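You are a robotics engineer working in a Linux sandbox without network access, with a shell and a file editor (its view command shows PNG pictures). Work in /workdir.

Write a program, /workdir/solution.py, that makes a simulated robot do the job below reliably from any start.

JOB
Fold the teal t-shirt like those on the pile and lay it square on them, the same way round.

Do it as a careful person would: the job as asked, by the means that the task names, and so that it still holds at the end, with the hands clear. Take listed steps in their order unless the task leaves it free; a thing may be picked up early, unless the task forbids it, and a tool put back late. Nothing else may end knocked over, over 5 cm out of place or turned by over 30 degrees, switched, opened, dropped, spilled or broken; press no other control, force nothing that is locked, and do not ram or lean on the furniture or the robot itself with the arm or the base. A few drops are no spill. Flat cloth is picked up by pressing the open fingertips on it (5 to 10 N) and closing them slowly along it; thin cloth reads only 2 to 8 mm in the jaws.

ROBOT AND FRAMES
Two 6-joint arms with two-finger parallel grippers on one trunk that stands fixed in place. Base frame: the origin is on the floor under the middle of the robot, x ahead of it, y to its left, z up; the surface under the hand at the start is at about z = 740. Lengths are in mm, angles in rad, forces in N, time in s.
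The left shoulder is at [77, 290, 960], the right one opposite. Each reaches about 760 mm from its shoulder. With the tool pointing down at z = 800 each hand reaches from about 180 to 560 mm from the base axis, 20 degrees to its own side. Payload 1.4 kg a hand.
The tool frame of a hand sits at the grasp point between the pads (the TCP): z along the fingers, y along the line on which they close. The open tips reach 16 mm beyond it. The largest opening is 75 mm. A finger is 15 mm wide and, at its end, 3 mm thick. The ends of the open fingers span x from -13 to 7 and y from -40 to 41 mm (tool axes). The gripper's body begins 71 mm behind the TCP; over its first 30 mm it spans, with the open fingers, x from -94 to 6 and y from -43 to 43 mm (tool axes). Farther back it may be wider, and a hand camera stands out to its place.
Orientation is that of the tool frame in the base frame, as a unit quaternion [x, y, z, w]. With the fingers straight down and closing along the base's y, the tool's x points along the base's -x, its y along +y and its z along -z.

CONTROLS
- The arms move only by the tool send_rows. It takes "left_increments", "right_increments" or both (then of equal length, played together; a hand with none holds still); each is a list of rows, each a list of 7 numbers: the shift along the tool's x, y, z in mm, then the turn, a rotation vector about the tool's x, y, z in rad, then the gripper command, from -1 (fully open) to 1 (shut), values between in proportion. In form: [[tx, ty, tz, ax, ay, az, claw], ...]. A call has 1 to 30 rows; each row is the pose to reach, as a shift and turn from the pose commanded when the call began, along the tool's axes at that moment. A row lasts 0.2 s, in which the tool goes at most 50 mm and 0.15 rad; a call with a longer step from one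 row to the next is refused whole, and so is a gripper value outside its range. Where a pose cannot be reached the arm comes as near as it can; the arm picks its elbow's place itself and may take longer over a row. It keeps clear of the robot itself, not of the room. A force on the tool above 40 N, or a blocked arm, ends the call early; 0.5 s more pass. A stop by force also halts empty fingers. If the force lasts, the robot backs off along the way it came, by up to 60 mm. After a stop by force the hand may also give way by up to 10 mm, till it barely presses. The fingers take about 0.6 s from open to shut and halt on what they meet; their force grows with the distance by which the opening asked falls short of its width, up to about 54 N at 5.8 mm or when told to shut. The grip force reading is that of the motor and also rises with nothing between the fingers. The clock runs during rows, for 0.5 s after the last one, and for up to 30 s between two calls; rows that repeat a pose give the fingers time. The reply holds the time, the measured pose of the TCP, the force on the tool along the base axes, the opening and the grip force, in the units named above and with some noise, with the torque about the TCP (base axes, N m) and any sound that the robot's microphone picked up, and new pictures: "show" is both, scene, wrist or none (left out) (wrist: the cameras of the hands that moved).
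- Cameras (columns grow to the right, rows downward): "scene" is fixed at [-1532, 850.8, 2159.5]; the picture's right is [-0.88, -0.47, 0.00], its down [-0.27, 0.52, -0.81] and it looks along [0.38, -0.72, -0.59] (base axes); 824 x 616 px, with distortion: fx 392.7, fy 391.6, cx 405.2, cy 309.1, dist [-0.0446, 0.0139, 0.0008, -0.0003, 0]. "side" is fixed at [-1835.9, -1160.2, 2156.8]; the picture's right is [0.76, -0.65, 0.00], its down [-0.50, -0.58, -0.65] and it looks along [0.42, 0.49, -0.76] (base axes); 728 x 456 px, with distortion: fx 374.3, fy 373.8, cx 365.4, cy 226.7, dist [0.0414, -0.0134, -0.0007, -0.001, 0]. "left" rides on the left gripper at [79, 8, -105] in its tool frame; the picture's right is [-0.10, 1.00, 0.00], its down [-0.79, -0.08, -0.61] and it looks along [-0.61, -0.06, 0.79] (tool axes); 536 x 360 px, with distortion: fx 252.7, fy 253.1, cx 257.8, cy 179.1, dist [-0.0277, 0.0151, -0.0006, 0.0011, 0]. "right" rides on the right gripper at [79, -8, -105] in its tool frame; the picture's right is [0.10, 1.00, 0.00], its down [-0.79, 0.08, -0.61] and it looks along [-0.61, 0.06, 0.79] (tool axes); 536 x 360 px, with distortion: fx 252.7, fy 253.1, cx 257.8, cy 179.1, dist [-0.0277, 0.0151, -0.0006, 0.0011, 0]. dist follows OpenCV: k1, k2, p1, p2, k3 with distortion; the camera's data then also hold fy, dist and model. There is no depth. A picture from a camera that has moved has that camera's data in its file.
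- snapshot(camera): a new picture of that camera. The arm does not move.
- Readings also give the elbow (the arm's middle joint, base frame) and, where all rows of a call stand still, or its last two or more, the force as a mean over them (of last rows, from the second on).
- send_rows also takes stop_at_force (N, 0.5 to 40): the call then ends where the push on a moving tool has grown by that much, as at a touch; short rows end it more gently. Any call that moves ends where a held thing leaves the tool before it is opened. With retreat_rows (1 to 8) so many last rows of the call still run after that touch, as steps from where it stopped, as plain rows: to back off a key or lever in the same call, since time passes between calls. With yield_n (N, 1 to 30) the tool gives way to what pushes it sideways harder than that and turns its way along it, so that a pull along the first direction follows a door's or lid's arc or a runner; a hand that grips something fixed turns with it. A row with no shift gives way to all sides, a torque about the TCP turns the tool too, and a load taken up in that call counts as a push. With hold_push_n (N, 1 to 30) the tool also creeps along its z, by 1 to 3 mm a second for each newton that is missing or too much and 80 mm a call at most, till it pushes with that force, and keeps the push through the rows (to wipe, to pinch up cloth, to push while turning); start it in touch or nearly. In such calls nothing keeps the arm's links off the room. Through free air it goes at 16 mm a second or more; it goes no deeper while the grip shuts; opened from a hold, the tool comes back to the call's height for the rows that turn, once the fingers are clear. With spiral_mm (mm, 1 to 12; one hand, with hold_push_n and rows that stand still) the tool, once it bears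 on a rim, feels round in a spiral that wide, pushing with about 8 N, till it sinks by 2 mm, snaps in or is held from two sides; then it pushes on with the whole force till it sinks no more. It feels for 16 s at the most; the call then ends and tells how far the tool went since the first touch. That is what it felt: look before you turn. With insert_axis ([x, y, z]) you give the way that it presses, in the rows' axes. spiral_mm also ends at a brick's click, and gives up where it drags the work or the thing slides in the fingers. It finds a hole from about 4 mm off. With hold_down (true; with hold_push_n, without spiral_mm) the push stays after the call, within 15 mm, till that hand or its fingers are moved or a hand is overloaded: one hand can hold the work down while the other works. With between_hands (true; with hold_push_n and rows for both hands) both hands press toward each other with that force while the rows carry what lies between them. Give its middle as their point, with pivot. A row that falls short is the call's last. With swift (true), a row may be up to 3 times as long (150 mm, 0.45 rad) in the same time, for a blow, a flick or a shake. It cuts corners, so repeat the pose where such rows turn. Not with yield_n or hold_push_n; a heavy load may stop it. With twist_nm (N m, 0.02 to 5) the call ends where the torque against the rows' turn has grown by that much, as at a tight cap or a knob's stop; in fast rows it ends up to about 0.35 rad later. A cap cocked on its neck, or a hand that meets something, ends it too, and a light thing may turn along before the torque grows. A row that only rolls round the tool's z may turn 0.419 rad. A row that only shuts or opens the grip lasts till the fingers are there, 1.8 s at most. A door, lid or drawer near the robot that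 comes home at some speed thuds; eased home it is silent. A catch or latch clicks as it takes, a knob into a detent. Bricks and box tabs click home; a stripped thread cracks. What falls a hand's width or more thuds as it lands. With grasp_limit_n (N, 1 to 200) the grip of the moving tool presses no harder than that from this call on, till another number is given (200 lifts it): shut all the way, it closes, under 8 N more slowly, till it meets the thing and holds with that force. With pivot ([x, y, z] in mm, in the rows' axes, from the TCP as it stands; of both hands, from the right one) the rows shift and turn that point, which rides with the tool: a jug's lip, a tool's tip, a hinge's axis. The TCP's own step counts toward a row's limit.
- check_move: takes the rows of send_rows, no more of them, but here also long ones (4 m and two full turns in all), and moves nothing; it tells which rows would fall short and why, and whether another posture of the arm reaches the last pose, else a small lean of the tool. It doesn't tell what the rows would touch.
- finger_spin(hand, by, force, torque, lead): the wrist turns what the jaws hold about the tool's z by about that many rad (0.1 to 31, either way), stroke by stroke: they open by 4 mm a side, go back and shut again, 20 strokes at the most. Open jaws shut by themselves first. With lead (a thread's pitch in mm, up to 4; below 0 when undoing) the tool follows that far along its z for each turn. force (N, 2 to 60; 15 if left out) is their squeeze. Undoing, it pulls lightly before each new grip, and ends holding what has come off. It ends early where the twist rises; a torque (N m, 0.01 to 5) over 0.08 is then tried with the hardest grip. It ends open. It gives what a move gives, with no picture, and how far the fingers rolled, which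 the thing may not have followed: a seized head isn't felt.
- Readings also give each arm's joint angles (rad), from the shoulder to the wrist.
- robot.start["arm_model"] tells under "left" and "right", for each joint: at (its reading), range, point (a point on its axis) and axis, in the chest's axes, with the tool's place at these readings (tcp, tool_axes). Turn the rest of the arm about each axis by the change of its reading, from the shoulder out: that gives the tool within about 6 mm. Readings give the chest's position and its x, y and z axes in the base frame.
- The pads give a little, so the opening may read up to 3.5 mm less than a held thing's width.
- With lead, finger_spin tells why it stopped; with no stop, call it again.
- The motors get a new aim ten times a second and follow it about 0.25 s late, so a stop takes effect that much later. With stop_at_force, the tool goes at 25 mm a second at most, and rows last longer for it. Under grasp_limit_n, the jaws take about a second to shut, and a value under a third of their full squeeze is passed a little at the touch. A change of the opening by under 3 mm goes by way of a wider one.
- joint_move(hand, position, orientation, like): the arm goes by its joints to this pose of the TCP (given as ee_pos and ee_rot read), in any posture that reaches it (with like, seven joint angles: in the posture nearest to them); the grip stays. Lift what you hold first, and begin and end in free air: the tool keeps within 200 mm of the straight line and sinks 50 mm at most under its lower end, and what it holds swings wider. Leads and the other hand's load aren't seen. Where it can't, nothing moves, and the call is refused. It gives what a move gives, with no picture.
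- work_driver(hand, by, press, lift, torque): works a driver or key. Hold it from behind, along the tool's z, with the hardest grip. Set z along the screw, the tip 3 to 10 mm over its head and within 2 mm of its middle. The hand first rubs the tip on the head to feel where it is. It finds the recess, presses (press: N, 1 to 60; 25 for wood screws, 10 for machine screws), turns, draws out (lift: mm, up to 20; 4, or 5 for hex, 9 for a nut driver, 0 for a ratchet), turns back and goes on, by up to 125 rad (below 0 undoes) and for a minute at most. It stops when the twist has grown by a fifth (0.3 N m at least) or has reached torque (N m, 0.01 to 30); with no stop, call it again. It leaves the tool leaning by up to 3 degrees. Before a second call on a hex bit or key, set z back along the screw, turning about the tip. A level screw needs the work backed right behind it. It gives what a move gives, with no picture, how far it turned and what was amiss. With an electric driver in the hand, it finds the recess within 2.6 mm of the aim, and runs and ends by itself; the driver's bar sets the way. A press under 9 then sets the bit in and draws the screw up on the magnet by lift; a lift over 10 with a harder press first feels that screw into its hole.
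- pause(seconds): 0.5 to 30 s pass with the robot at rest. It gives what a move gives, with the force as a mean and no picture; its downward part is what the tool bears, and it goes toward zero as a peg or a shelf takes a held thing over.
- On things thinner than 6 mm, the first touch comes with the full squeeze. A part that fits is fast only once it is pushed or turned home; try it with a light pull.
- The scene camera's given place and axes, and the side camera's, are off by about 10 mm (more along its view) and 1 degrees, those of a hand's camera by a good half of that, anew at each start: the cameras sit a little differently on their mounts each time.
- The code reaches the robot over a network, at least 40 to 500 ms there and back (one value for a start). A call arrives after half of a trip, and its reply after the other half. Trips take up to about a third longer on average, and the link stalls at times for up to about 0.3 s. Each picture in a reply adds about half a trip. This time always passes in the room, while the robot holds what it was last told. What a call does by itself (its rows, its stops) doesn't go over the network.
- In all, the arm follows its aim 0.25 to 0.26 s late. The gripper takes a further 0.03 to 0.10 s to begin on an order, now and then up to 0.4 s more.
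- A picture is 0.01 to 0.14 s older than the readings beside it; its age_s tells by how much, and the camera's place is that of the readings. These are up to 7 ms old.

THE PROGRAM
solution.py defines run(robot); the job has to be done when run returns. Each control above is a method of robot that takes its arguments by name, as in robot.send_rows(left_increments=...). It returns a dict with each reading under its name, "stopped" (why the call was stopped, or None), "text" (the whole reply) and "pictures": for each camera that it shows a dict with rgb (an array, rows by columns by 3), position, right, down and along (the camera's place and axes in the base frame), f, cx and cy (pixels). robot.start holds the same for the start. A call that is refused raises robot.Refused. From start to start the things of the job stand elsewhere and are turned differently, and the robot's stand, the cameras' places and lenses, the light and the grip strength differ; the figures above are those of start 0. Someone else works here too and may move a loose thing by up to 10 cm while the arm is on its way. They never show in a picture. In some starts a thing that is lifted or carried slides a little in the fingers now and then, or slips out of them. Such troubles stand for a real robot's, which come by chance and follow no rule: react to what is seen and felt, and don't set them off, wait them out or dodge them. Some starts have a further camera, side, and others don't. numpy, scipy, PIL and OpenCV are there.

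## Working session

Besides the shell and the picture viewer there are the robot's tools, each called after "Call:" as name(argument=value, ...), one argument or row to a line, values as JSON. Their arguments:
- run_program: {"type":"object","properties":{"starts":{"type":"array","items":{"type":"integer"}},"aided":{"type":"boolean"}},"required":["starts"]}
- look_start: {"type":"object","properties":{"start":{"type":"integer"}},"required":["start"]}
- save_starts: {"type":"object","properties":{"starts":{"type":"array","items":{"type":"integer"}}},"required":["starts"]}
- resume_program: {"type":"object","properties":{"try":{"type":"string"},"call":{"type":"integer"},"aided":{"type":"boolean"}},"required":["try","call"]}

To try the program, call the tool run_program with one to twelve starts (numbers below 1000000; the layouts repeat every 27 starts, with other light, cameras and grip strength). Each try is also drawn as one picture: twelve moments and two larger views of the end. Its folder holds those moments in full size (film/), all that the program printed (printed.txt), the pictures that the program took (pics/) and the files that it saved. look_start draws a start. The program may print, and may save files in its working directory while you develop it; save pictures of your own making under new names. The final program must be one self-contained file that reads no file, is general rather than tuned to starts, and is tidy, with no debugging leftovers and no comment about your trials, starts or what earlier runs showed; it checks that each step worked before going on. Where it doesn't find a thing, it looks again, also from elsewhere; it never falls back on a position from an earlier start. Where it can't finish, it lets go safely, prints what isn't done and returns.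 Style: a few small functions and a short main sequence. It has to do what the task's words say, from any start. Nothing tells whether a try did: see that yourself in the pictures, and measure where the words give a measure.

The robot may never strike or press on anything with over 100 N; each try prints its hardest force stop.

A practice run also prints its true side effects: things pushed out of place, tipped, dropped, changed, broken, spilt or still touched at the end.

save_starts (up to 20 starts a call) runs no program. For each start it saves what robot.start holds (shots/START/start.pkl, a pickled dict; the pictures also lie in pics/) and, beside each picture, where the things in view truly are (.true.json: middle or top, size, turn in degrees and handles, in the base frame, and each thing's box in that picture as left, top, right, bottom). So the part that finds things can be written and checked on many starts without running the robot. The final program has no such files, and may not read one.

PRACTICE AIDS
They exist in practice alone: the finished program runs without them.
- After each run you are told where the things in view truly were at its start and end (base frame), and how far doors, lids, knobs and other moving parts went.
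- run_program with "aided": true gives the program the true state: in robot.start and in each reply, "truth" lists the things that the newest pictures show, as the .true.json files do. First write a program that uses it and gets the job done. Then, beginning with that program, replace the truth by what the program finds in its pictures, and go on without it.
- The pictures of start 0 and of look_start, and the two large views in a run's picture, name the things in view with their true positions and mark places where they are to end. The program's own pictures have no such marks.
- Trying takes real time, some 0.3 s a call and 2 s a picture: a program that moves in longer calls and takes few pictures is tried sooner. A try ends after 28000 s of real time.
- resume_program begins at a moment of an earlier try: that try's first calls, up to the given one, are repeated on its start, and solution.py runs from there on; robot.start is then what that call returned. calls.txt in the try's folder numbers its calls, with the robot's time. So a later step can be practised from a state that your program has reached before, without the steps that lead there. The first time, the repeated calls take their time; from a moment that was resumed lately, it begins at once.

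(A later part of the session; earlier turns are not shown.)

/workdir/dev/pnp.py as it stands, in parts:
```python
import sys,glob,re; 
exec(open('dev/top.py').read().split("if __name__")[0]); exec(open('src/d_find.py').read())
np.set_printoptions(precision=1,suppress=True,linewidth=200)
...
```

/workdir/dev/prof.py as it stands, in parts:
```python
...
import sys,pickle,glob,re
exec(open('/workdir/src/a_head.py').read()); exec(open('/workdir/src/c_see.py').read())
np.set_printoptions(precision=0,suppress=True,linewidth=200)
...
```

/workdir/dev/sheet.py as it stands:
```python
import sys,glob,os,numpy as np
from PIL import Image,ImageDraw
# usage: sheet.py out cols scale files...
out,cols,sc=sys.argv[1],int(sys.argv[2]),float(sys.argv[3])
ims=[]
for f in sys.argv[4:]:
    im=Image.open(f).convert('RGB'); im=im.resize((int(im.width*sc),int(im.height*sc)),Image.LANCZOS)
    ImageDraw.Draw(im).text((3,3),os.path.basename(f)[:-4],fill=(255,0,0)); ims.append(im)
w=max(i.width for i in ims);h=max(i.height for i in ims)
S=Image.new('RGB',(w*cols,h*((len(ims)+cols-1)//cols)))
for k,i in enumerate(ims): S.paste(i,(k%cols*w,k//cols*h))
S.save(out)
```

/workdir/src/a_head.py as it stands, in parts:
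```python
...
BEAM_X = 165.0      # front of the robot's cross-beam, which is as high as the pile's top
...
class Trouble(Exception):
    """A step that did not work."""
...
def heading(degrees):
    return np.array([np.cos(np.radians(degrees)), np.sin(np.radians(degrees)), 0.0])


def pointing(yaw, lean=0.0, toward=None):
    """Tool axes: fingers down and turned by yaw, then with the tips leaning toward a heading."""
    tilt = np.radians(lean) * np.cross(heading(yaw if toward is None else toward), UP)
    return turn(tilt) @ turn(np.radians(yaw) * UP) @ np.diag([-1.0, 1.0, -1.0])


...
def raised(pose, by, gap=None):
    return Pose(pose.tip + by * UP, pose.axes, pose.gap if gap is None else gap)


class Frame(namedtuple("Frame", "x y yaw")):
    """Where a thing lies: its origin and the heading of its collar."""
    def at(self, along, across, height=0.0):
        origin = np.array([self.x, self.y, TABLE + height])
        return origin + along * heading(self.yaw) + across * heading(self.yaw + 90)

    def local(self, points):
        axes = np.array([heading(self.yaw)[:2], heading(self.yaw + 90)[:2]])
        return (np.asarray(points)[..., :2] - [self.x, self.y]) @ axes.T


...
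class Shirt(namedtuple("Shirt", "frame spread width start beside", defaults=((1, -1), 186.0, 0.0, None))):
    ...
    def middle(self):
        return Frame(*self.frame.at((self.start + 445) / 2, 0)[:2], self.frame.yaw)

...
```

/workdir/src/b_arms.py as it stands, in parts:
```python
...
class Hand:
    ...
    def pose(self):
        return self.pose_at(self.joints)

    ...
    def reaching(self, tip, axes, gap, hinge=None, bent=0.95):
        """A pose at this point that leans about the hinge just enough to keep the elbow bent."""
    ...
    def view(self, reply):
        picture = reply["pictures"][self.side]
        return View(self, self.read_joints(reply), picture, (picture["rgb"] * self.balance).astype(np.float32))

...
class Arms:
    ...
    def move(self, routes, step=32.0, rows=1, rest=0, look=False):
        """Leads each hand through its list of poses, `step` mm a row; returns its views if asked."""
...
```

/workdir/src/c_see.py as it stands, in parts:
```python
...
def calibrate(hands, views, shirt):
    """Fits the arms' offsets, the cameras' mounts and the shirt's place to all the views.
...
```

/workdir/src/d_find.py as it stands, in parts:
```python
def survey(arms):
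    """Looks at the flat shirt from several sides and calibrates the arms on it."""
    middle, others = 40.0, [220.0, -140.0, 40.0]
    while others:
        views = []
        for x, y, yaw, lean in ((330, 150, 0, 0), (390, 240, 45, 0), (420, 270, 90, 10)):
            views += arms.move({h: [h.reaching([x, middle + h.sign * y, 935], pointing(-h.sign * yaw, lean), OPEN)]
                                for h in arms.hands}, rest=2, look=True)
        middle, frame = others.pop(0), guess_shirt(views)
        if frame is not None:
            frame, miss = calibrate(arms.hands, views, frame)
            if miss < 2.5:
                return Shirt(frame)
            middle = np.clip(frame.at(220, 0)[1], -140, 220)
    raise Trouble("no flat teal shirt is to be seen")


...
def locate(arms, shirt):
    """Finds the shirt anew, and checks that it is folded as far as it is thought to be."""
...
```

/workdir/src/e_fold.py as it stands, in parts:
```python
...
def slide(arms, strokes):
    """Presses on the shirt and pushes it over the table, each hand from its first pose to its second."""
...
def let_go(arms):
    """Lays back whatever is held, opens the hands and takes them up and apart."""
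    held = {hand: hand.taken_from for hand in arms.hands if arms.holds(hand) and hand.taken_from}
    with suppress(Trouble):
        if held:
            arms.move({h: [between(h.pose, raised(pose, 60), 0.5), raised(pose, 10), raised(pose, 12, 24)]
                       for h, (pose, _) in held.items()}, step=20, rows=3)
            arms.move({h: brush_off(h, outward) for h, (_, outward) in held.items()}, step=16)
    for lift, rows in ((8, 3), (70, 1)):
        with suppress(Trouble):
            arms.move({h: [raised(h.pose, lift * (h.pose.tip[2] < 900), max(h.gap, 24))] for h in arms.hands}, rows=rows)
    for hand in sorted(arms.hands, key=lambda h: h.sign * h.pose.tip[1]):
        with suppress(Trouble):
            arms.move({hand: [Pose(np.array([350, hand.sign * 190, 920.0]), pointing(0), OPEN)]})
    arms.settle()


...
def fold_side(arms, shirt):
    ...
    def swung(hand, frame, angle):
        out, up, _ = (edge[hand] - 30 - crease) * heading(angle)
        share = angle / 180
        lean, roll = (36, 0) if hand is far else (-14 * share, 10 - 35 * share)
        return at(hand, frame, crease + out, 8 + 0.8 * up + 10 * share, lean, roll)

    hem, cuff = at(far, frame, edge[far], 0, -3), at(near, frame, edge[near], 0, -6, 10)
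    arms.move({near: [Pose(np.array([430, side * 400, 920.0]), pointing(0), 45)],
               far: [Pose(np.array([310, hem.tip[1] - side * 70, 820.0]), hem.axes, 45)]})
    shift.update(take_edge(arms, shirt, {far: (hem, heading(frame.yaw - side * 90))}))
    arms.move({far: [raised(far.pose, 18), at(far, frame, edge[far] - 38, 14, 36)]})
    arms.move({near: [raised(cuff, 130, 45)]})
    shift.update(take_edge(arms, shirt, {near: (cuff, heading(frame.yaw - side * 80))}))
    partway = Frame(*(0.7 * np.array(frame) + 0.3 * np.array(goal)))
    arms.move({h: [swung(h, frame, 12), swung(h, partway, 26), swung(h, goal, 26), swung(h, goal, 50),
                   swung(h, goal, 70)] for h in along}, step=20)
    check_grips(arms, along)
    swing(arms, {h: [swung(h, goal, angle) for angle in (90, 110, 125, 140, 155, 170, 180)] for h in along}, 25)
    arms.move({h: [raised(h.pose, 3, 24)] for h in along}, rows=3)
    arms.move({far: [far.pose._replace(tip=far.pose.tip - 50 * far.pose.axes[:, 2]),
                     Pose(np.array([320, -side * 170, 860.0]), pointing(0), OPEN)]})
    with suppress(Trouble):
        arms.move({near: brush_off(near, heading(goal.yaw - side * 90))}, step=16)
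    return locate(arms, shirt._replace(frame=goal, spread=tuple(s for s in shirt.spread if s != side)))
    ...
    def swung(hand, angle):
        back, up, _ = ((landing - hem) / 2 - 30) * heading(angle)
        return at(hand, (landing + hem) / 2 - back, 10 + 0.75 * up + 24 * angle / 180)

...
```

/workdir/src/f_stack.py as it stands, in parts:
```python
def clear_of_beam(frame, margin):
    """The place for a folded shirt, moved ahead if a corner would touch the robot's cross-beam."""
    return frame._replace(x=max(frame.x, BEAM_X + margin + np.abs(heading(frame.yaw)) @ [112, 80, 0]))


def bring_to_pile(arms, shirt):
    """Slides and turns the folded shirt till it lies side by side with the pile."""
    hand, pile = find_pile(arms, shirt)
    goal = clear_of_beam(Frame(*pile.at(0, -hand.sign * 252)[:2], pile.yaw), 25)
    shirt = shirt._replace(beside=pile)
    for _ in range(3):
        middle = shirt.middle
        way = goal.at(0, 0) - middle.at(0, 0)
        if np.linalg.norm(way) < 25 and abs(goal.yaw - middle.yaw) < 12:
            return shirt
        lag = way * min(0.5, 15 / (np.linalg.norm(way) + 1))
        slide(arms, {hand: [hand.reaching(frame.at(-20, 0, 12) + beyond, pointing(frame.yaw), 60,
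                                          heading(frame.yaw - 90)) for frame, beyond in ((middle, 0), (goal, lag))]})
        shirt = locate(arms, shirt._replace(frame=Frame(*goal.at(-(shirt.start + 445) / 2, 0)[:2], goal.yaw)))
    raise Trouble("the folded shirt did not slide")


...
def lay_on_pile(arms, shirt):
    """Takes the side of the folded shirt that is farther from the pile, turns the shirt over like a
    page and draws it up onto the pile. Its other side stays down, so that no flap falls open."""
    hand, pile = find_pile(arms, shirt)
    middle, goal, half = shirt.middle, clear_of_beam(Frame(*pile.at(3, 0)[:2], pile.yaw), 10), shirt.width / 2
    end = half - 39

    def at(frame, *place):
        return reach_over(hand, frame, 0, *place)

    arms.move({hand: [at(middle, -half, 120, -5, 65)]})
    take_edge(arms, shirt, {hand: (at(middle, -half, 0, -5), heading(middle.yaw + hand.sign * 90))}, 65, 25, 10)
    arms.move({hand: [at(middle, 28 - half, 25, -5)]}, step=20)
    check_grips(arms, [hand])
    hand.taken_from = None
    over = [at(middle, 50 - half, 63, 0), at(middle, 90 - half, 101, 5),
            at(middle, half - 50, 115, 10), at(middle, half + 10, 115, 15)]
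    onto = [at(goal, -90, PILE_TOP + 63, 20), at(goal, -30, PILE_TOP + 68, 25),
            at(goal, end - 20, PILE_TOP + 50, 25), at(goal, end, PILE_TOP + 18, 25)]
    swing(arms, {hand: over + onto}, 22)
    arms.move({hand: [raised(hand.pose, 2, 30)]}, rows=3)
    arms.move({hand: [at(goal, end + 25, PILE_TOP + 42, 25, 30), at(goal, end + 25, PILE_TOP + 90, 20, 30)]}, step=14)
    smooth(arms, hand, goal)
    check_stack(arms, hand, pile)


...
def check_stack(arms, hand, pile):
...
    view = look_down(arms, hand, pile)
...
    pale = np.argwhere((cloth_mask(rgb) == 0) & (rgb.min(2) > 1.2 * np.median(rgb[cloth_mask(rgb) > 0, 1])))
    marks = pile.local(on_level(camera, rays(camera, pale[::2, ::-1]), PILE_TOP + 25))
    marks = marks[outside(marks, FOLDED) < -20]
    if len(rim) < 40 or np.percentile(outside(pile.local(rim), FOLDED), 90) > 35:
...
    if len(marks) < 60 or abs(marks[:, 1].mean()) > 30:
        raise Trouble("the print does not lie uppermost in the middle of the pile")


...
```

```bash
cd /workdir; sed -n '/< take_edge.*$/,$p' runs/033_start32/log.txt | tail -32 | cut -c1-200; ls runs/033_start32/film; cat runs/033_start32/printed.txt
```

```text
       press r aim [ 512.4 -127.4  737.8] err [-0.4 -1.6  6.6]
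[81] send_rows t=209.9 real 28 r:[511.3, -131.3, 764.6] F[-0.6, 0.5, 5.1] w65.0
       press r aim [ 512.4 -127.4  732.7] err [ 0.3 -1.4 11.3]
< press {'r': 10.2}
[82] send_rows t=213.2 real 70 r:[508.9, -137.6, 764.2] F[0.5, -0.1, 10.1] w7.1
       take_edge r aim [ 511.8 -128.9  729.8] err [-2.6 -6.7 12.7]
< take_edge {'r': '[-0.3 -0.8  0. ]'}
[83] send_rows t=214.6 real 30 r:[507.1, -138.6, 779.3] F[0.2, -0.7, -1.2] w6.7
       lay_on_pile r aim [ 510.9 -130.9  765. ] err [-2.8 -5.3 -6.3]
[84] send_rows t=220.0 real 82 r:[338.4, -478.0, 835.1] F[0.1, 0.1, 1.4] w6.7
       swing r aim [ 352.1 -456.2  820. ] err [-2.9  3.3 -1.4]
[85] send_rows t=221.6 real 25 r:[337.8, -481.1, 835.3] F[1.0, 0.1, -0.1] w29.8
       lay_on_pile r aim [ 352.1 -456.2  822. ] err [-2.9  0.9 -3. ]
[86] send_rows t=223.9 real 26 r:[330.2, -502.6, 907.8] F[-0.7, -0.2, -0.9] w29.8
       lay_on_pile r aim [ 341.4 -478.8  892. ] err [ 0.5  0.7 -1.6]
> check_stack
[87] send_rows t=228.5 real 6 l:[381.4, 297.8, 945.6] F[0.8, -0.1, -1.2] w74.9 r:[376.8, -398.9, 1030.1] F[1.8, -0.1, 1.3] w74.7
       check_stack r aim [ 374.9 -396.4 1010. ] err [-0.1  1.4 -1.4] l aim [380. 300. 920.] err [4.  2.5 6.6]
    truth {'centre': [377.0, -401.0, 815.0], 'corners': [[398.0, -535.0, 804.0], [515.0, -370.0, 806.0], [348.0, -278.0, 800.0], [273.0, -437.0, 845.0]], 'top_z': 870.0}
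< check_stack None
[88] send_rows t=233.4 real 3 r:[404.2, -445.6, 925.6] F[2.1, -1.9, -0.4] w0.0
       smooth r aim [ 417.9 -422.3  912. ] err [-6.3 -1.3 -5. ]
[89] send_rows t=237.8 real 18 r:[385.3, -553.8, 900.8] F[0.7, 0.5, -1.1] w0.0
       smooth r aim [ 395.6 -527.9  887. ] err [ 0.9 -1.8 -4.4]
[90] send_rows t=243.8 real 25 r:[245.0, -490.1, 902.1] F[1.2, 0.4, -1.0] w0.0
       smooth r aim [ 252.8 -460.3  887. ] err [ 2.9 -3.5 -0.2]
> check_stack
[91] send_rows t=248.4 real 4 l:[381.8, 297.9, 946.8] F[1.1, 0.0, -0.1] w74.9 r:[374.6, -397.6, 1029.8] F[-2.9, -1.2, -1.8] w74.7
       check_stack r aim [ 372.2 -395.1 1010. ] err [-0.3  0.9 -2. ] l aim [380. 300. 920.] err [4.3 2.9 7.5]
    truth {'centre': [374.0, -404.0, 813.0], 'corners': [[398.0, -536.0, 802.0], [515.0, -370.0, 809.0], [348.0, -278.0, 800.0], [242.0, -429.0, 827.0]], 'top_z': 843.0}
< check_stack None
< lay_on_pile None
00_0s.png
01_26s.png
02_42s.png
03_62s.png
04_84s.png
05_98s.png
06_117s.png
07_136s.png
08_164s.png
09_197s.png
10_220s.png
11_249s.png
```

View /workdir/runs/033_start32/film.png

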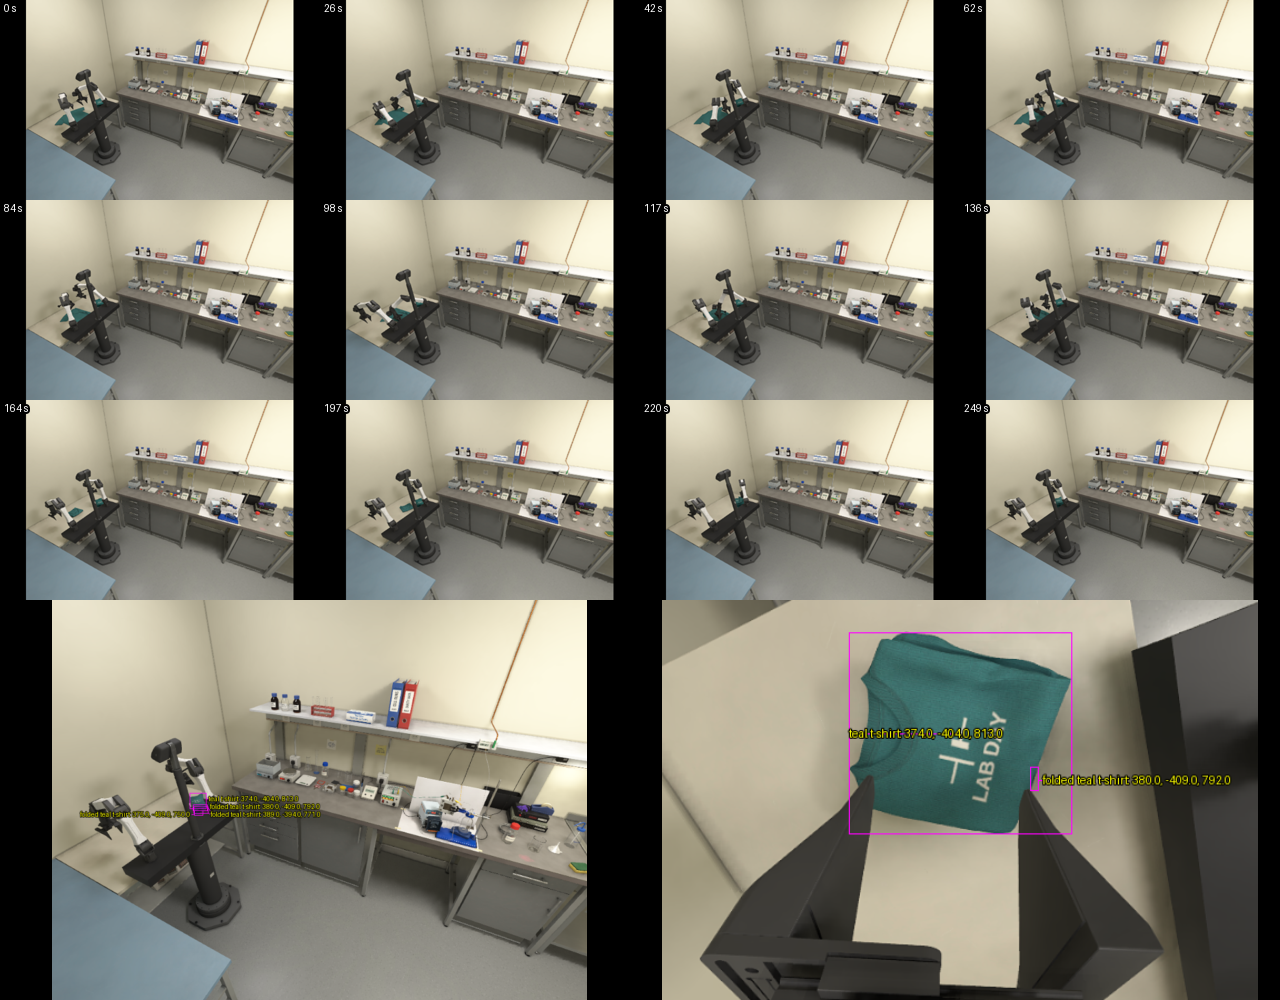

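```bash
cd /workdir; python3 - <<'EOF'
def sub(path, old, new):
    s=open(path).read(); assert s.count(old)==1,(path,old,s.count(old)); open(path,'w').write(s.replace(old,new))
a,b,c,d,e,f=['src/'+n for n in('a_head.py','b_arms.py','c_see.py','d_find.py','e_fold.py','f_stack.py')]
sub(f,'''    return frame._replace(x=max(frame.x, BEAM_X + margin + np.abs(heading(frame.yaw)) @ [112, 80, 0]))
''','''    lacking = BEAM_X + margin + np.abs(heading(frame.yaw)) @ [112, 80, 0] - frame.x
    return frame.moved(max(lacking, 0), 0)
''')
sub(a,'''    def local(self, points):''','''    def moved(self, along, across):
        return Frame(*self.at(along, across)[:2], self.yaw)

    def toward(self, other, share):
        return Frame(*(np.array(self) + share * (np.array(other) - self)))

    def local(self, points):''')
sub(a,'return Frame(*self.frame.at((self.start + 445) / 2, 0)[:2], self.frame.yaw)','return self.frame.moved((self.start + 445) / 2, 0)')
sub(e,'''    partway = Frame(*(0.7 * np.array(frame) + 0.3 * np.array(goal)))
''','')
sub(e,'''swung(h, partway, 26), swung(h, goal, 26), swung(h, goal, 50),
                   swung(h, goal, 70)]''','''swung(h, frame.toward(goal, 0.3), 26), swung(h, goal, 26),
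                   swung(h, goal, 50), swung(h, goal, 70)]''')
s=open(f).read()
i=s.index('    goal = clear_of_beam(Frame(*pile.at(0, -hand.sign'); j=s.index('    raise Trouble("the folded shirt did not slide")')
s=s[:i]+'''    shirt, goal = shirt._replace(beside=pile), clear_of_beam(pile.moved(0, -hand.sign * 252), 25)
    for _ in range(4):
        middle = shirt.middle
        if np.hypot(*goal.local(middle.at(0, 0))) < 25 and abs(goal.yaw - middle.yaw) < 12:
            return shirt
        stroke = (middle, middle.toward(goal, 1.07))        # the cloth lags behind the fingers
        slide(arms, {hand: [hand.reaching(f.at(-20, 0, 12), pointing(f.yaw), 60, heading(f.yaw - 90)) for f in stroke]})
        shirt = locate(arms, shirt._replace(frame=goal.moved(-(shirt.start + 445) / 2, 0)))
'''+s[j:]
s=s.replace('clear_of_beam(Frame(*pile.at(3, 0)[:2], pile.yaw), 10)','clear_of_beam(pile.moved(3, 0), 10)')
i=s.index('    rgb, camera = view.rgb'); j=s.index('    if len(rim) < 40'); k=s.index('    if len(marks) < 60')
s=s[:i]+s[j:k]+s[i:j]+s[k:]
open(f,'w').write(s)
sub(d,'''        if frame is not None:
            frame, miss = calibrate(arms.hands, views, frame)
''','''        if frame is None:
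            continue
        with suppress(Trouble):
            frame, miss = calibrate(arms.hands, views, frame)
''')
EOF
python3 dev/dry.py 2>&1 | cut -c100-330; python3 dev/replay.py runs/033_* | tail -4; cat src/[a-f]_*.py | awk 'length>120{print NR": "length}'; cat src/f_stack.py; sed -n 1,25p src/d_find.py
```

```text
307,-82)+5/110 [205.  70.  -6.] [ 408. -393.   18.]  
(295,-64)+5/111 [252.  38.   2.] [ 386. -379.   20.]  
360,-145)+5/112 [187.  44.  -7.] [ 395. -470.    6.]  
545,-29)+4/363 [256.  86.   6.] [ 467. -346.  -14.]  
r(327,-51)+5/114 [195.  48.  -3.] [ 350. -377.    4.]  
(516,-116)+5/175 [214.  62.  -1.] [ 374. -410.  -26.]  
r(457,-108)+5/116 [179.  48.   3.] [ 341. -413.  -21.]  
(295,-93)+5/117 [222.  52.   3.] [ 351. -419.   18.]  
379,-98)+5/118 [191.  22.   2.] [ 323. -420.  -10.]  
435,-4)+5/119 [248. 104.  -2.] [ 458. -330.    4.]  
(469,-74)+5/1110 [204.  86.   1.] [ 337. -372.  -24.]  
(363,-78)+5/1111 [197.  87.  -2.] [ 369. -405.    1.]  
386,-82)+5/1112 [221.   1.  19.] [ 415. -407.    5.]  
(535,-138)+5/2113 [194.  24.   9.] [ 363. -415.  -32.]  
(392,-72)+5/1114 [193.  76.  -3.] [ 381. -398.   -2.]  
(301,-102)+5/1115 [208.  54.  -4.] [ 307. -431.    8.]  
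458,-1)+5/1916 [262. 118.   1.] [ 391. -320.  -12.]  
r(290,-64)+5/1117 [218.  44.   3.] [ 379. -382.   24.]  
(391,-80)+5/1118 [172.  34.   1.] [ 324. -399.  -12.]  
65,3)+5/1119 [216.  52.  19.] [ 292. -314.  -13.]  
8,-128)+5/1120 [260. 145. -16.] [ 451. -431.   22.]  
544,-161)+5/1721 [232. -35.   7.] [ 449. -473.  -17.]  
r(290,-96)+5/1122 [200.  50.  -2.] [ 418. -397.   27.]  
09,11)+5/1123 [208.  84.  12.] [ 279. -313.   -3.]  
7,-30)+5/1124 [266. 190.  -8.] [ 450. -328.   24.]  
382,-84)+5/1125 [210.  20.   0.] [ 354. -409.   -5.]  
,1)+5/1126 [267. 222. -15.] [ 380. -325.   -1.]  
033_start48 pile [-0.1  0.  -0. ] shirt [ 14.2 228. ] 3 w187
033_start50 pile [-0.  0.  0.] shirt [  9.6 250.3] 0 w191 pile [ 0.   0.1 -0.1] ok
033_start51 pile [-0.1  0.   0.1] shirt [  1.8 251.1] -2 w201 pile [-0. -0.  0.] ok
033_start53 pile [-0. -0. -0.] shirt [ -9.4 245.6] -0 w190 pile [-0.1 -0.  -0. ] ok
661: 121


def clear_of_beam(frame, margin):
    """The place for a folded shirt, moved ahead if a corner would touch the robot's cross-beam."""
    lacking = BEAM_X + margin + np.abs(heading(frame.yaw)) @ [112, 80, 0] - frame.x
    return frame.moved(max(lacking, 0), 0)


def bring_to_pile(arms, shirt):
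    """Slides and turns the folded shirt till it lies side by side with the pile."""
    hand, pile = find_pile(arms, shirt)
    shirt, goal = shirt._replace(beside=pile), clear_of_beam(pile.moved(0, -hand.sign * 252), 25)
    for _ in range(4):
        middle = shirt.middle
        if np.hypot(*goal.local(middle.at(0, 0))) < 25 and abs(goal.yaw - middle.yaw) < 12:
            return shirt
        stroke = (middle, middle.toward(goal, 1.07))        # the cloth lags behind the fingers
        slide(arms, {hand: [hand.reaching(f.at(-20, 0, 12), pointing(f.yaw), 60, heading(f.yaw - 90)) for f in stroke]})
        shirt = locate(arms, shirt._replace(frame=goal.moved(-(shirt.start + 445) / 2, 0)))
    raise Trouble("the folded shirt did not slide")


def reach_over(hand, frame, along, onward, height, lean, gap=0.0):
    """A pose over a folded shirt. `onward` and `lean` count toward the hand's own side."""
    tip = frame.at(along, hand.sign * onward, height)
    tip[0] = max(tip[0], BEAM_X + 45)
    axes = tilted(frame.yaw, np.interp(tip[0], [220, 280], [-12, 10]), -hand.sign * lean)
    return hand.reaching(tip, axes, gap, heading(frame.yaw - 90), 0.8)


def lay_on_pile(arms, shirt):
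    """Takes the side of the folded shirt that is farther from the pile, turns the shirt over like a
    page and draws it up onto the pile. Its other side stays down, so that no flap falls open."""
    hand, pile = find_pile(arms, shirt)
    middle, goal, half = shirt.middle, clear_of_beam(pile.moved(3, 0), 10), shirt.width / 2
    end = half - 39

    def at(frame, *place):
        return reach_over(hand, frame, 0, *place)

    arms.move({hand: [at(middle, -half, 120, -5, 65)]})
    take_edge(arms, shirt, {hand: (at(middle, -half, 0, -5), heading(middle.yaw + hand.sign * 90))}, 65, 25, 10)
    arms.move({hand: [at(middle, 28 - half, 25, -5)]}, step=20)
    check_grips(arms, [hand])
    hand.taken_from = None
    over = [at(middle, 50 - half, 63, 0), at(middle, 90 - half, 101, 5),
            at(middle, half - 50, 115, 10), at(middle, half + 10, 115, 15)]
    onto = [at(goal, -90, PILE_TOP + 63, 20), at(goal, -30, PILE_TOP + 68, 25),
            at(goal, end - 20, PILE_TOP + 50, 25), at(goal, end, PILE_TOP + 18, 25)]
    swing(arms, {hand: over + onto}, 22)
    arms.move({hand: [raised(hand.pose, 2, 30)]}, rows=3)
    arms.move({hand: [at(goal, end + 25, PILE_TOP + 42, 25, 30), at(goal, end + 25, PILE_TOP + 90, 20, 30)]}, step=14)
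    smooth(arms, hand, goal)
    check_stack(arms, hand, pile)


def smooth(arms, hand, frame):
    """Strokes the shirt on the pile flat toward the two corners that were lifted."""
    for inner, outer in ((45, 70), (-50, -88)):
        stroke = ((inner, 0, 85), (inner, 5, 36), (outer, 100, 26), (outer, 105, 85))
        with suppress(Trouble):
            arms.move({hand: [reach_over(hand, frame, along, onward, PILE_TOP + up, 20)
                              for along, onward, up in stroke]}, step=16)


def check_stack(arms, hand, pile):
    """Sees to it that no cloth lies beside the pile and that the print is uppermost in its middle."""
    view = look_down(arms, hand, pile)
    rim = edge_points(view, PILE_TOP + 8, lambda p: np.median(outside(pile.local(p), FOLDED)) < 250)
    if len(rim) < 40 or np.percentile(outside(pile.local(rim), FOLDED), 90) > 35:
        raise Trouble("the shirt does not lie within the pile's edges")
    rgb, camera = view.rgb, hand.camera(view)
    pale = np.argwhere((cloth_mask(rgb) == 0) & (rgb.min(2) > 1.2 * np.median(rgb[cloth_mask(rgb) > 0, 1])))
    marks = pile.local(on_level(camera, rays(camera, pale[::2, ::-1]), PILE_TOP + 25))
    marks = marks[outside(marks, FOLDED) < -20]
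    if len(marks) < 60 or abs(marks[:, 1].mean()) > 30:
        raise Trouble("the print does not lie uppermost in the middle of the pile")


def attempt(arms, step, shirt):
    """Does a step; where it fails, lets go, finds the shirt again and repeats it."""
    for _ in range(3):
        try:
            return step(arms, shirt)
        except Trouble as trouble:
            print(f"Trying again: {trouble}.")
            let_go(arms)
            shirt = locate(arms, shirt)
    return step(arms, shirt)


def run(robot):
    arms = Arms(robot)
    undone = "the shirt is not folded and not on the pile"
    try:
        shirt = survey(arms)
        for step in (draw_out, fold_side, fold_side, fold_in_half):
            shirt = attempt(arms, step, shirt)
        undone = "the shirt is folded but does not lie square on the pile"
        shirt = attempt(arms, bring_to_pile, shirt)
        attempt(arms, lay_on_pile, shirt)
    except (Trouble, robot.Refused) as trouble:
        let_go(arms)
        print(f"Not done: {undone} ({trouble}).")


def survey(arms):
    """Looks at the flat shirt from several sides and calibrates the arms on it."""
    middle, others = 40.0, [220.0, -140.0, 40.0]
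    while others:
        views = []
        for x, y, yaw, lean in ((330, 150, 0, 0), (390, 240, 45, 0), (420, 270, 90, 10)):
            views += arms.move({h: [h.reaching([x, middle + h.sign * y, 935], pointing(-h.sign * yaw, lean), OPEN)]
                                for h in arms.hands}, rest=2, look=True)
        middle, frame = others.pop(0), guess_shirt(views)
        if frame is None:
            continue
        with suppress(Trouble):
            frame, miss = calibrate(arms.hands, views, frame)
            if miss < 2.5:
                return Shirt(frame)
            middle = np.clip(frame.at(220, 0)[1], -140, 220)
    raise Trouble("no flat teal shirt is to be seen")


def edge_points(view, height, wanted=len, most=150):
    """The edges of the wanted teal patches, put on the level `height` above the table."""
    return on_level(view.hand.camera(view), edge_sights(view, wanted, height, most), height)
```

```bash
cd /workdir; python3 - <<'EOF'
def sub(path, old, new):
    s=open(path).read(); assert s.count(old)==1,(path,old,s.count(old)); open(path,'w').write(s.replace(old,new))
a,b,c,d,e,f=['src/'+n for n in('a_head.py','b_arms.py','c_see.py','d_find.py','e_fold.py','f_stack.py')]
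sub(e,'''            arms.move({h: [raised(h.pose, lift * (h.pose.tip[2] < 900), max(h.gap, 24))] for h in arms.hands}, rows=rows)''','''            arms.move({h: [raised(h.pose, lift * (h.pose.tip[2] < 900), max(h.gap, 24))]
                       for h in arms.hands}, rows=rows)''')
sub(f,'''        slide(arms, {hand: [hand.reaching(f.at(-20, 0, 12), pointing(f.yaw), 60, heading(f.yaw - 90)) for f in stroke]})''','''        slide(arms, {hand: [hand.reaching(frame.at(-20, 0, 12), pointing(frame.yaw), 60, heading(frame.yaw - 90))
                            for frame in stroke]})''')
s=open(c).read().rstrip('\n')+'\n'; open(c,'w').write(s)
EOF
cat > dev/final.sh <<'EOF'
#!/bin/bash
cd /workdir; cat src/[a-f]_*.py | python3 -c "
import sys,re; sys.stdout.write(re.sub(r'\n{4,}','\n\n\n',sys.stdin.read()))" > solution.py; python3 -m py_compile solution.py; wc -l solution.py; md5sum solution.py; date
EOF
chmod +x dev/final.sh; dev/final.sh; python3 -m pyflakes solution.py 2>&1 | head; grep -n -B3 "^# ---" solution.py | head -40; K="[0,3,19]" python3 dev/dry.py | cut -c100-300
```

```text
856 solution.py
3cd647b7fe16295640feab078ebeb626  solution.py
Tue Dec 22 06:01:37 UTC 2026
python3.13: No module named pyflakes
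32-    """A step that did not work."""
33-
34-
35:# ---------------------------------------------------------------- geometry
--
123-FOLDED = joined(FOLDED_HALF, FOLDED_HALF)
124-
125-
126:# ---------------------------------------------------------------- arms
--
309-    def holds(self, hand):
310-        return hand.gap == 0 and 0.8 < self.reply[hand.side + "_gripper_width"] < 18
311-
312:# ---------------------------------------------------------------- seeing
--
574-    raise Trouble("the pile is not to be seen")
575-
576-
577:# ---------------------------------------------------------------- gripping
--
665-    arms.settle()
666-
667-
668:# ---------------------------------------------------------------- the steps
307,-82)+5/110 [205.  70.  -6.] [ 408. -393.   18.]  
545,-29)+4/363 [256.  86.   6.] [ 467. -346.  -14.]  
65,3)+5/1119 [216.  52.  19.] [ 292. -314.  -13.]  
```

```bash
cd /workdir; sed -i '1i\\' src/c_see.py; dev/final.sh; grep -n -B3 "^# ---.*seeing" solution.py; cp solution.py dev/final_034.py
```

```text
857 solution.py
6db828f2c8f05e9e306906f2d9aa76d0  solution.py
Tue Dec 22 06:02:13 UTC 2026
310-        return hand.gap == 0 and 0.8 < self.reply[hand.side + "_gripper_width"] < 18
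311-
312-
313:# ---------------------------------------------------------------- seeing
```

Call:
run_program(
  starts=[1000,1001,1002,1003,1004,1005,1006,1007,1008,1009,1010,1011],
)

```text
start 1000: the program ran to its end; ended at 216 s after 80 calls; force stops 0; side effects: none; picture: runs/037_start1000/film.png
truly, at the start (base frame, mm): teal t-shirt middle [486.0, 44.0, 742.0]; folded teal t-shirt middle [388.0, -379.0, 792.0], turned -70.0 degrees; folded teal t-shirt middle [399.0, -379.0, 771.0], turned -69.0 degrees; folded teal t-shirt middle [392.0, -374.0, 750.0], turned -71.0 degrees
truly, at the end (base frame, mm): teal t-shirt middle [395.0, -392.0, 813.0]; folded teal t-shirt middle [390.0, -384.0, 792.0], turned -70.0 degrees; folded teal t-shirt middle [399.0, -379.0, 771.0], turned -69.0 degrees; folded teal t-shirt middle [392.0, -374.0, 750.0], turned -71.0 degrees

start 1001: the program ran to its end; ended at 243 s after 87 calls; force stops 0; side effects: none; picture: runs/037_start1001/film.png
truly, at the start (base frame, mm): teal t-shirt middle [419.0, 18.0, 742.0]; folded teal t-shirt middle [397.0, -470.0, 792.0], turned -84.0 degrees; folded teal t-shirt middle [410.0, -465.0, 771.0], turned -83.0 degrees; folded teal t-shirt middle [403.0, -463.0, 750.0], turned -85.0 degrees
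truly, at the end (base frame, mm): teal t-shirt middle [395.0, -483.0, 814.0]; folded teal t-shirt middle [399.0, -488.0, 792.0], turned -85.0 degrees; folded teal t-shirt middle [410.0, -466.0, 771.0], turned -83.0 degrees; folded teal t-shirt middle [403.0, -463.0, 750.0], turned -85.0 degrees

start 1002: the program ran to its end; ended at 211 s after 81 calls; force stops 0; side effects: none; picture: runs/037_start1002/film.png
truly, at the start (base frame, mm): teal t-shirt middle [488.0, 110.0, 742.0]; folded teal t-shirt middle [469.0, -346.0, 792.0], turned -104.0 degrees; folded teal t-shirt middle [478.0, -356.0, 771.0], turned -103.0 degrees; folded teal t-shirt middle [473.0, -347.0, 750.0], turned -105.0 degrees
truly, at the end (base frame, mm): teal t-shirt middle [447.0, -347.0, 816.0]; folded teal t-shirt middle [467.0, -357.0, 792.0], turned -99.0 degrees; folded teal t-shirt middle [478.0, -356.0, 771.0], turned -102.0 degrees; folded teal t-shirt middle [473.0, -348.0, 750.0], turned -105.0 degrees

start 1003: the program ran to its end; ended at 211 s after 88 calls; force stops 0; side effects: none; picture: runs/037_start1003/film.png
truly, at the start (base frame, mm): teal t-shirt middle [428.0, 34.0, 742.0]; folded teal t-shirt middle [352.0, -377.0, 792.0], turned -86.0 degrees; folded teal t-shirt middle [365.0, -374.0, 771.0], turned -85.0 degrees; folded teal t-shirt middle [359.0, -371.0, 750.0], turned -88.0 degrees
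truly, at the end (base frame, mm): teal t-shirt middle [348.0, -380.0, 814.0]; folded teal t-shirt middle [353.0, -380.0, 792.0], turned -86.0 degrees; folded teal t-shirt middle [365.0, -374.0, 771.0], turned -85.0 degrees; folded teal t-shirt middle [359.0, -371.0, 750.0], turned -88.0 degrees

start 1004: the program ran to its end; ended at 239 s after 93 calls; force stops 0; side effects: none; picture: runs/037_start1004/film.png
truly, at the start (base frame, mm): teal t-shirt middle [447.0, 59.0, 742.0]; folded teal t-shirt middle [376.0, -410.0, 792.0], turned -116.0 degrees; folded teal t-shirt middle [383.0, -413.0, 771.0], turned -115.0 degrees; folded teal t-shirt middle [379.0, -404.0, 750.0], turned -117.0 degrees
truly, at the end (base frame, mm): teal t-shirt middle [363.0, -405.0, 814.0]; folded teal t-shirt middle [374.0, -415.0, 792.0], turned -114.0 degrees; folded teal t-shirt middle [383.0, -413.0, 771.0], turned -115.0 degrees; folded teal t-shirt middle [379.0, -404.0, 750.0], turned -117.0 degrees

start 1005: the program ran to its end; ended at 232 s after 90 calls; force stops 0; side effects: none; picture: runs/037_start1005/film.png
truly, at the start (base frame, mm): teal t-shirt middle [412.0, 61.0, 742.0]; folded teal t-shirt middle [343.0, -413.0, 792.0], turned -111.0 degrees; folded teal t-shirt middle [351.0, -418.0, 771.0], turned -110.0 degrees; folded teal t-shirt middle [347.0, -409.0, 750.0], turned -112.0 degrees
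truly, at the end (base frame, mm): teal t-shirt middle [333.0, -406.0, 812.0]; folded teal t-shirt middle [340.0, -421.0, 792.0], turned -108.0 degrees; folded teal t-shirt middle [351.0, -419.0, 771.0], turned -110.0 degrees; folded teal t-shirt middle [346.0, -409.0, 750.0], turned -112.0 degrees

start 1006: the program ran to its end; ended at 275 s after 108 calls; force stops 0; side effects: none; picture: runs/037_start1006/film.png
truly, at the start (base frame, mm): teal t-shirt middle [455.0, 62.0, 742.0]; folded teal t-shirt middle [353.0, -419.0, 792.0], turned -72.0 degrees; folded teal t-shirt middle [364.0, -417.0, 771.0], turned -71.0 degrees; folded teal t-shirt middle [357.0, -412.0, 750.0], turned -74.0 degrees
truly, at the end (base frame, mm): teal t-shirt middle [358.0, -431.0, 815.0]; folded teal t-shirt middle [354.0, -421.0, 792.0], turned -72.0 degrees; folded teal t-shirt middle [364.0, -417.0, 771.0], turned -71.0 degrees; folded teal t-shirt middle [357.0, -412.0, 750.0], turned -74.0 degrees
Trying again: the fingers do not get hold of the cloth.

start 1007: the program ran to its end; ended at 202 s after 87 calls; force stops 0; side effects: none; picture: runs/037_start1007/film.png
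truly, at the start (base frame, mm): teal t-shirt middle [424.0, 31.0, 742.0]; folded teal t-shirt middle [325.0, -420.0, 792.0], turned -100.0 degrees; folded teal t-shirt middle [334.0, -430.0, 771.0], turned -99.0 degrees; folded teal t-shirt middle [329.0, -423.0, 750.0], turned -102.0 degrees
truly, at the end (base frame, mm): teal t-shirt middle [319.0, -426.0, 814.0]; folded teal t-shirt middle [324.0, -429.0, 792.0], turned -100.0 degrees; folded teal t-shirt middle [334.0, -430.0, 771.0], turned -99.0 degrees; folded teal t-shirt middle [329.0, -423.0, 750.0], turned -102.0 degrees

start 1008: the program ran to its end; ended at 204 s after 79 calls; force stops 0; side effects: none; picture: runs/037_start1008/film.png
truly, at the start (base frame, mm): teal t-shirt middle [481.0, 97.0, 742.0]; folded teal t-shirt middle [460.0, -331.0, 792.0], turned -86.0 degrees; folded teal t-shirt middle [473.0, -328.0, 771.0], turned -85.0 degrees; folded teal t-shirt middle [466.0, -325.0, 750.0], turned -88.0 degrees
truly, at the end (base frame, mm): teal t-shirt middle [447.0, -340.0, 814.0]; folded teal t-shirt middle [457.0, -342.0, 792.0], turned -88.0 degrees; folded teal t-shirt middle [472.0, -330.0, 771.0], turned -86.0 degrees; folded teal t-shirt middle [466.0, -326.0, 750.0], turned -88.0 degrees

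start 1009: the program ran to its end; ended at 216 s after 89 calls; force stops 0; side effects: none; picture: runs/037_start1009/film.png
truly, at the start (base frame, mm): teal t-shirt middle [437.0, 91.0, 742.0]; folded teal t-shirt middle [339.0, -372.0, 792.0], turned -114.0 degrees; folded teal t-shirt middle [346.0, -376.0, 771.0], turned -113.0 degrees; folded teal t-shirt middle [342.0, -366.0, 750.0], turned -116.0 degrees
truly, at the end (base frame, mm): teal t-shirt middle [335.0, -366.0, 815.0]; folded teal t-shirt middle [338.0, -374.0, 792.0], turned -114.0 degrees

start 1010: the program ran to its end; ended at 255 s after 98 calls; force stops 0; side effects: none; picture: runs/037_start1010/film.png
truly, at the start (base frame, mm): teal t-shirt middle [430.0, 78.0, 742.0]; folded teal t-shirt middle [371.0, -405.0, 792.0], turned -89.0 degrees; folded teal t-shirt middle [384.0, -404.0, 771.0], turned -88.0 degrees; folded teal t-shirt middle [376.0, -401.0, 750.0], turned -90.0 degrees
truly, at the end (base frame, mm): teal t-shirt middle [369.0, -412.0, 814.0]; folded teal t-shirt middle [376.0, -390.0, 792.0], turned -95.0 degrees; folded teal t-shirt middle [381.0, -386.0, 771.0], turned -102.0 degrees; folded teal t-shirt middle [375.0, -403.0, 750.0], turned -88.0 degrees

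start 1011: the program ran to its end; ended at 194 s after 81 calls; force stops 0; side effects: none; picture: runs/037_start1011/film.png
truly, at the start (base frame, mm): teal t-shirt middle [443.0, 75.0, 742.0]; folded teal t-shirt middle [417.0, -407.0, 792.0], turned -85.0 degrees; folded teal t-shirt middle [430.0, -403.0, 771.0], turned -83.0 degrees; folded teal t-shirt middle [423.0, -400.0, 750.0], turned -86.0 degrees
truly, at the end (base frame, mm): teal t-shirt middle [414.0, -413.0, 815.0]; folded teal t-shirt middle [418.0, -417.0, 792.0], turned -85.0 degrees; folded teal t-shirt middle [430.0, -403.0, 771.0], turned -83.0 degrees; folded teal t-shirt middle [423.0, -400.0, 750.0], turned -86.0 degrees
```

```bash
cd /workdir; cat > dev/last.sh <<'EOF'
#!/bin/bash
# last right-hand picture of each run, labelled by start
cd /workdir; rm -rf dev/L; mkdir dev/L; for r in "$@"; do cp $(ls $r/pics/*_right.png | tail -1) dev/L/${r##*start}.png; done; python3 dev/sheet.py dev/s.png 3 1.15 dev/L/*.png
EOF
chmod +x dev/last.sh; dev/last.sh runs/037_*
```

```text
(no output)
```

View /workdir/dev/s.png

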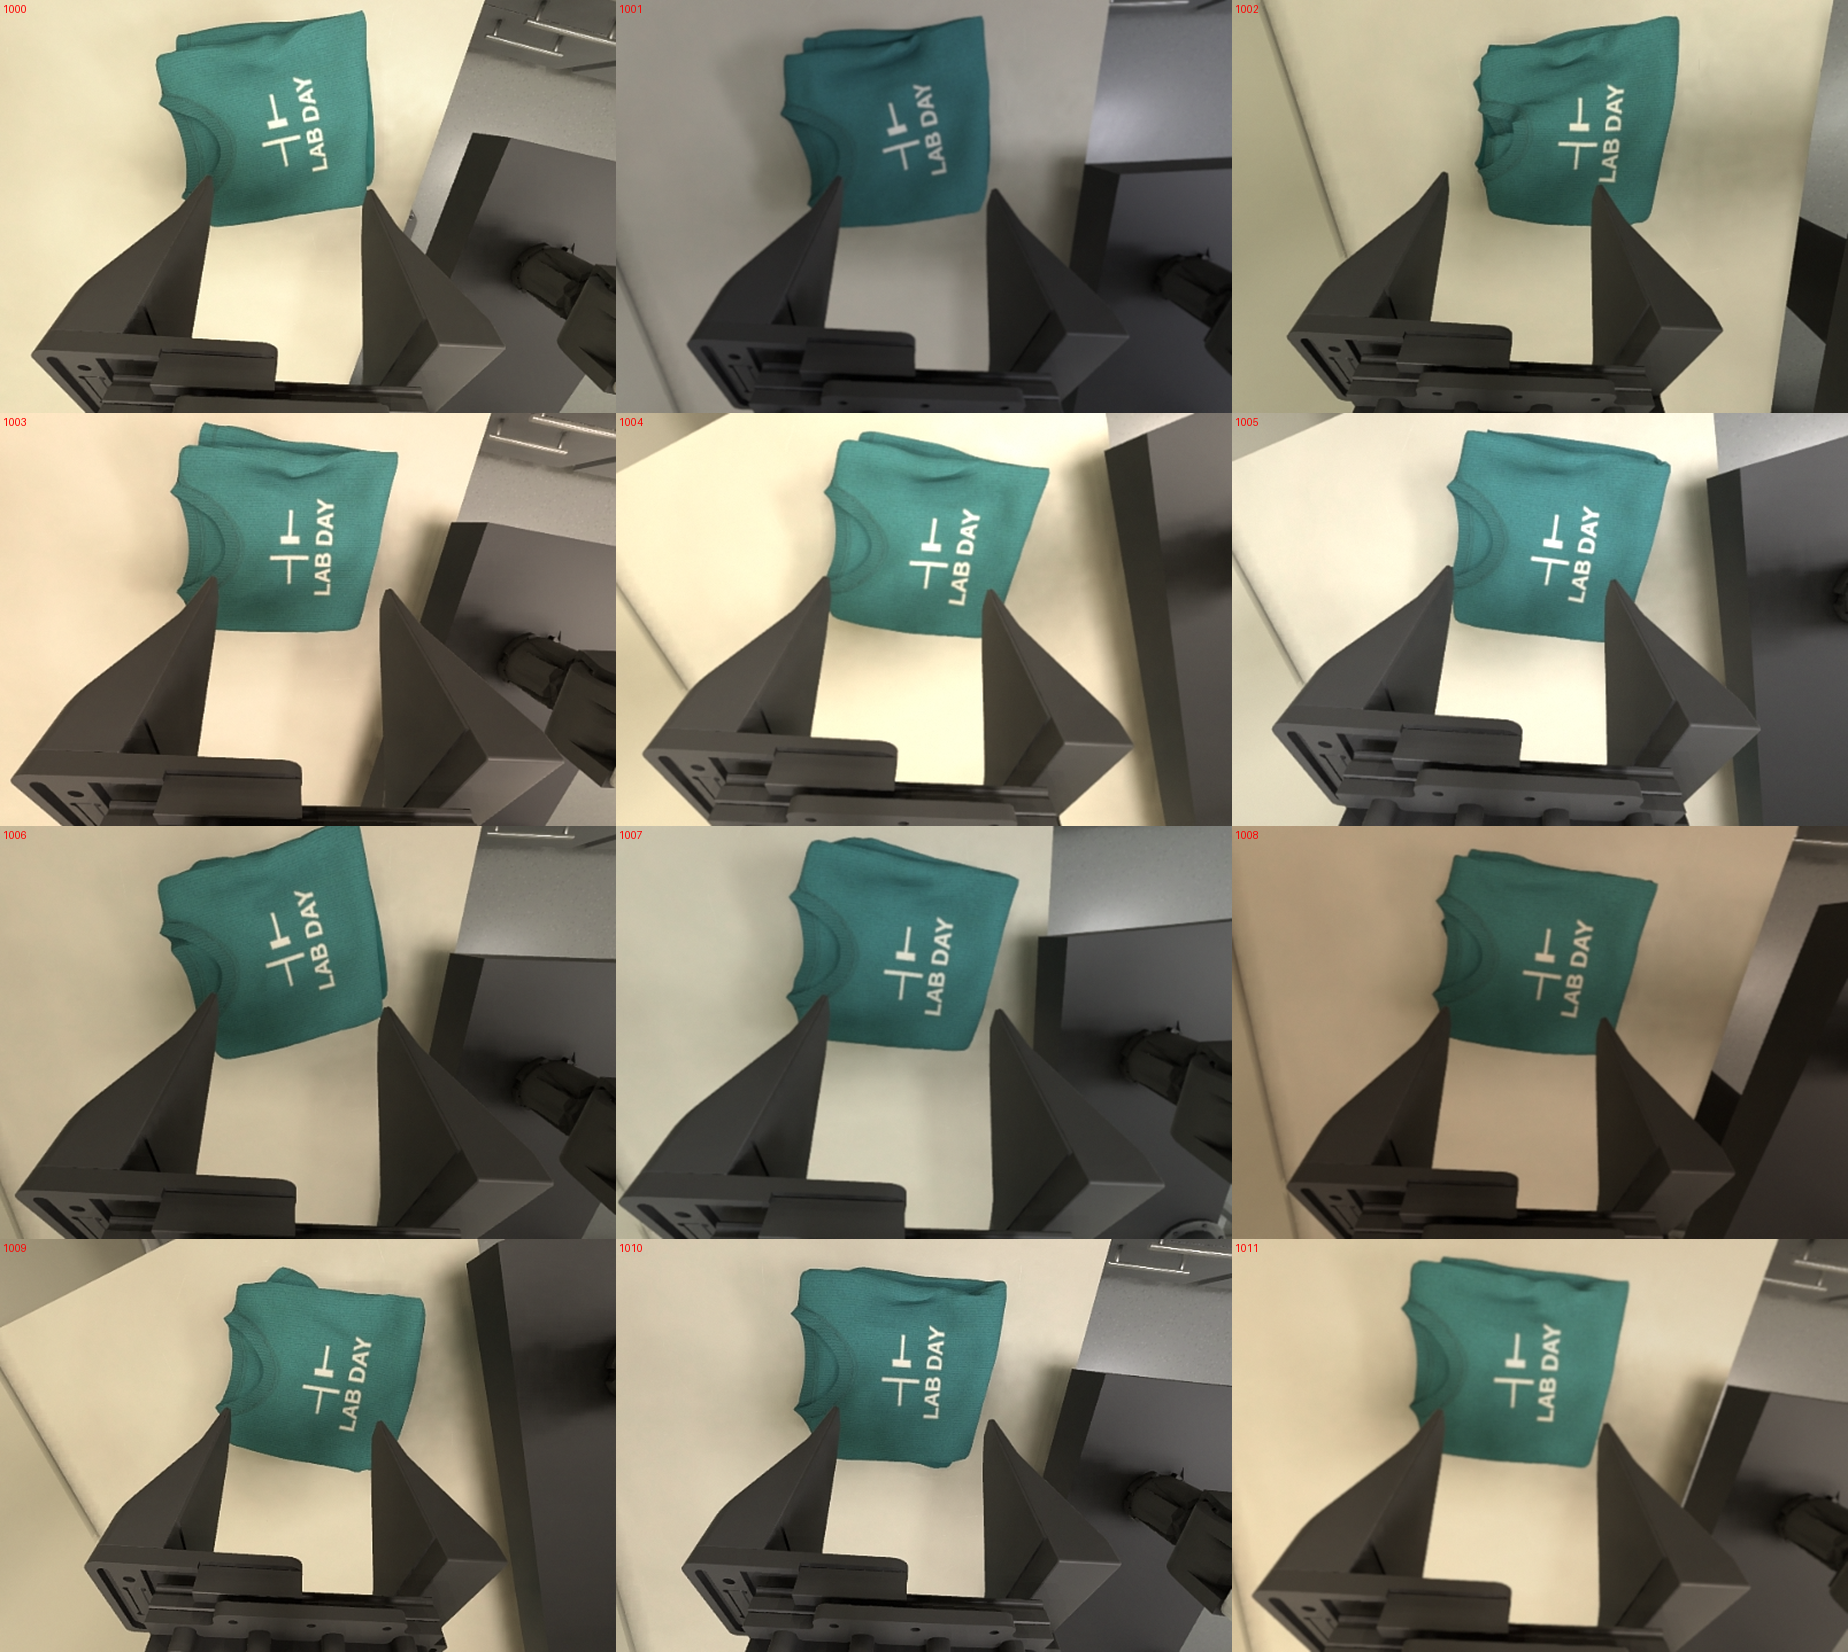

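```bash
cd /workdir; for k in 1002 1010; do ls runs/037_start$k/pics/*.png | wc -l; done; python3 dev/sheet.py dev/s.png 5 0.7 $(ls runs/037_start1002/pics/*_right.png | tail -12) $(ls runs/037_start1002/pics/*_left.png | tail -11 | head -3) $(ls runs/037_start1010/pics/*_right.png | tail -10); cat runs/037_start1010/calls.txt | tail -45 | tr '\n' ';'
```

```text
35
39
54 135.4 s send_rows;55 137.2 s send_rows;56 138.8 s send_rows;57 140.8 s send_rows;58 143.1 s send_rows;59 146.6 s send_rows;60 150.0 s send_rows;61 151.5 s send_rows;62 153.8 s send_rows;63 158.7 s send_rows;64 162.7 s send_rows;65 165.1 s send_rows;66 170.9 s send_rows;67 172.4 s send_rows;68 174.0 s send_rows;69 175.4 s send_rows;70 176.8 s send_rows;71 178.0 s send_rows;72 179.2 s send_rows;73 184.1 s send_rows;74 185.7 s send_rows;75 190.1 s send_rows;76 195.2 s send_rows;77 196.6 s send_rows;78 198.2 s send_rows;79 199.6 s send_rows;80 200.8 s send_rows;81 202.2 s send_rows;82 203.7 s send_rows;83 208.0 s send_rows;84 211.1 s send_rows;85 213.6 s send_rows;86 219.1 s send_rows;87 220.9 s send_rows;88 222.3 s send_rows;89 224.3 s send_rows;90 225.5 s send_rows;91 228.8 s send_rows;92 230.0 s send_rows;93 235.5 s send_rows;94 236.9 s send_rows;95 239.2 s send_rows;96 244.5 s send_rows;97 250.4 s send_rows;98 254.9 s send_rows;
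```

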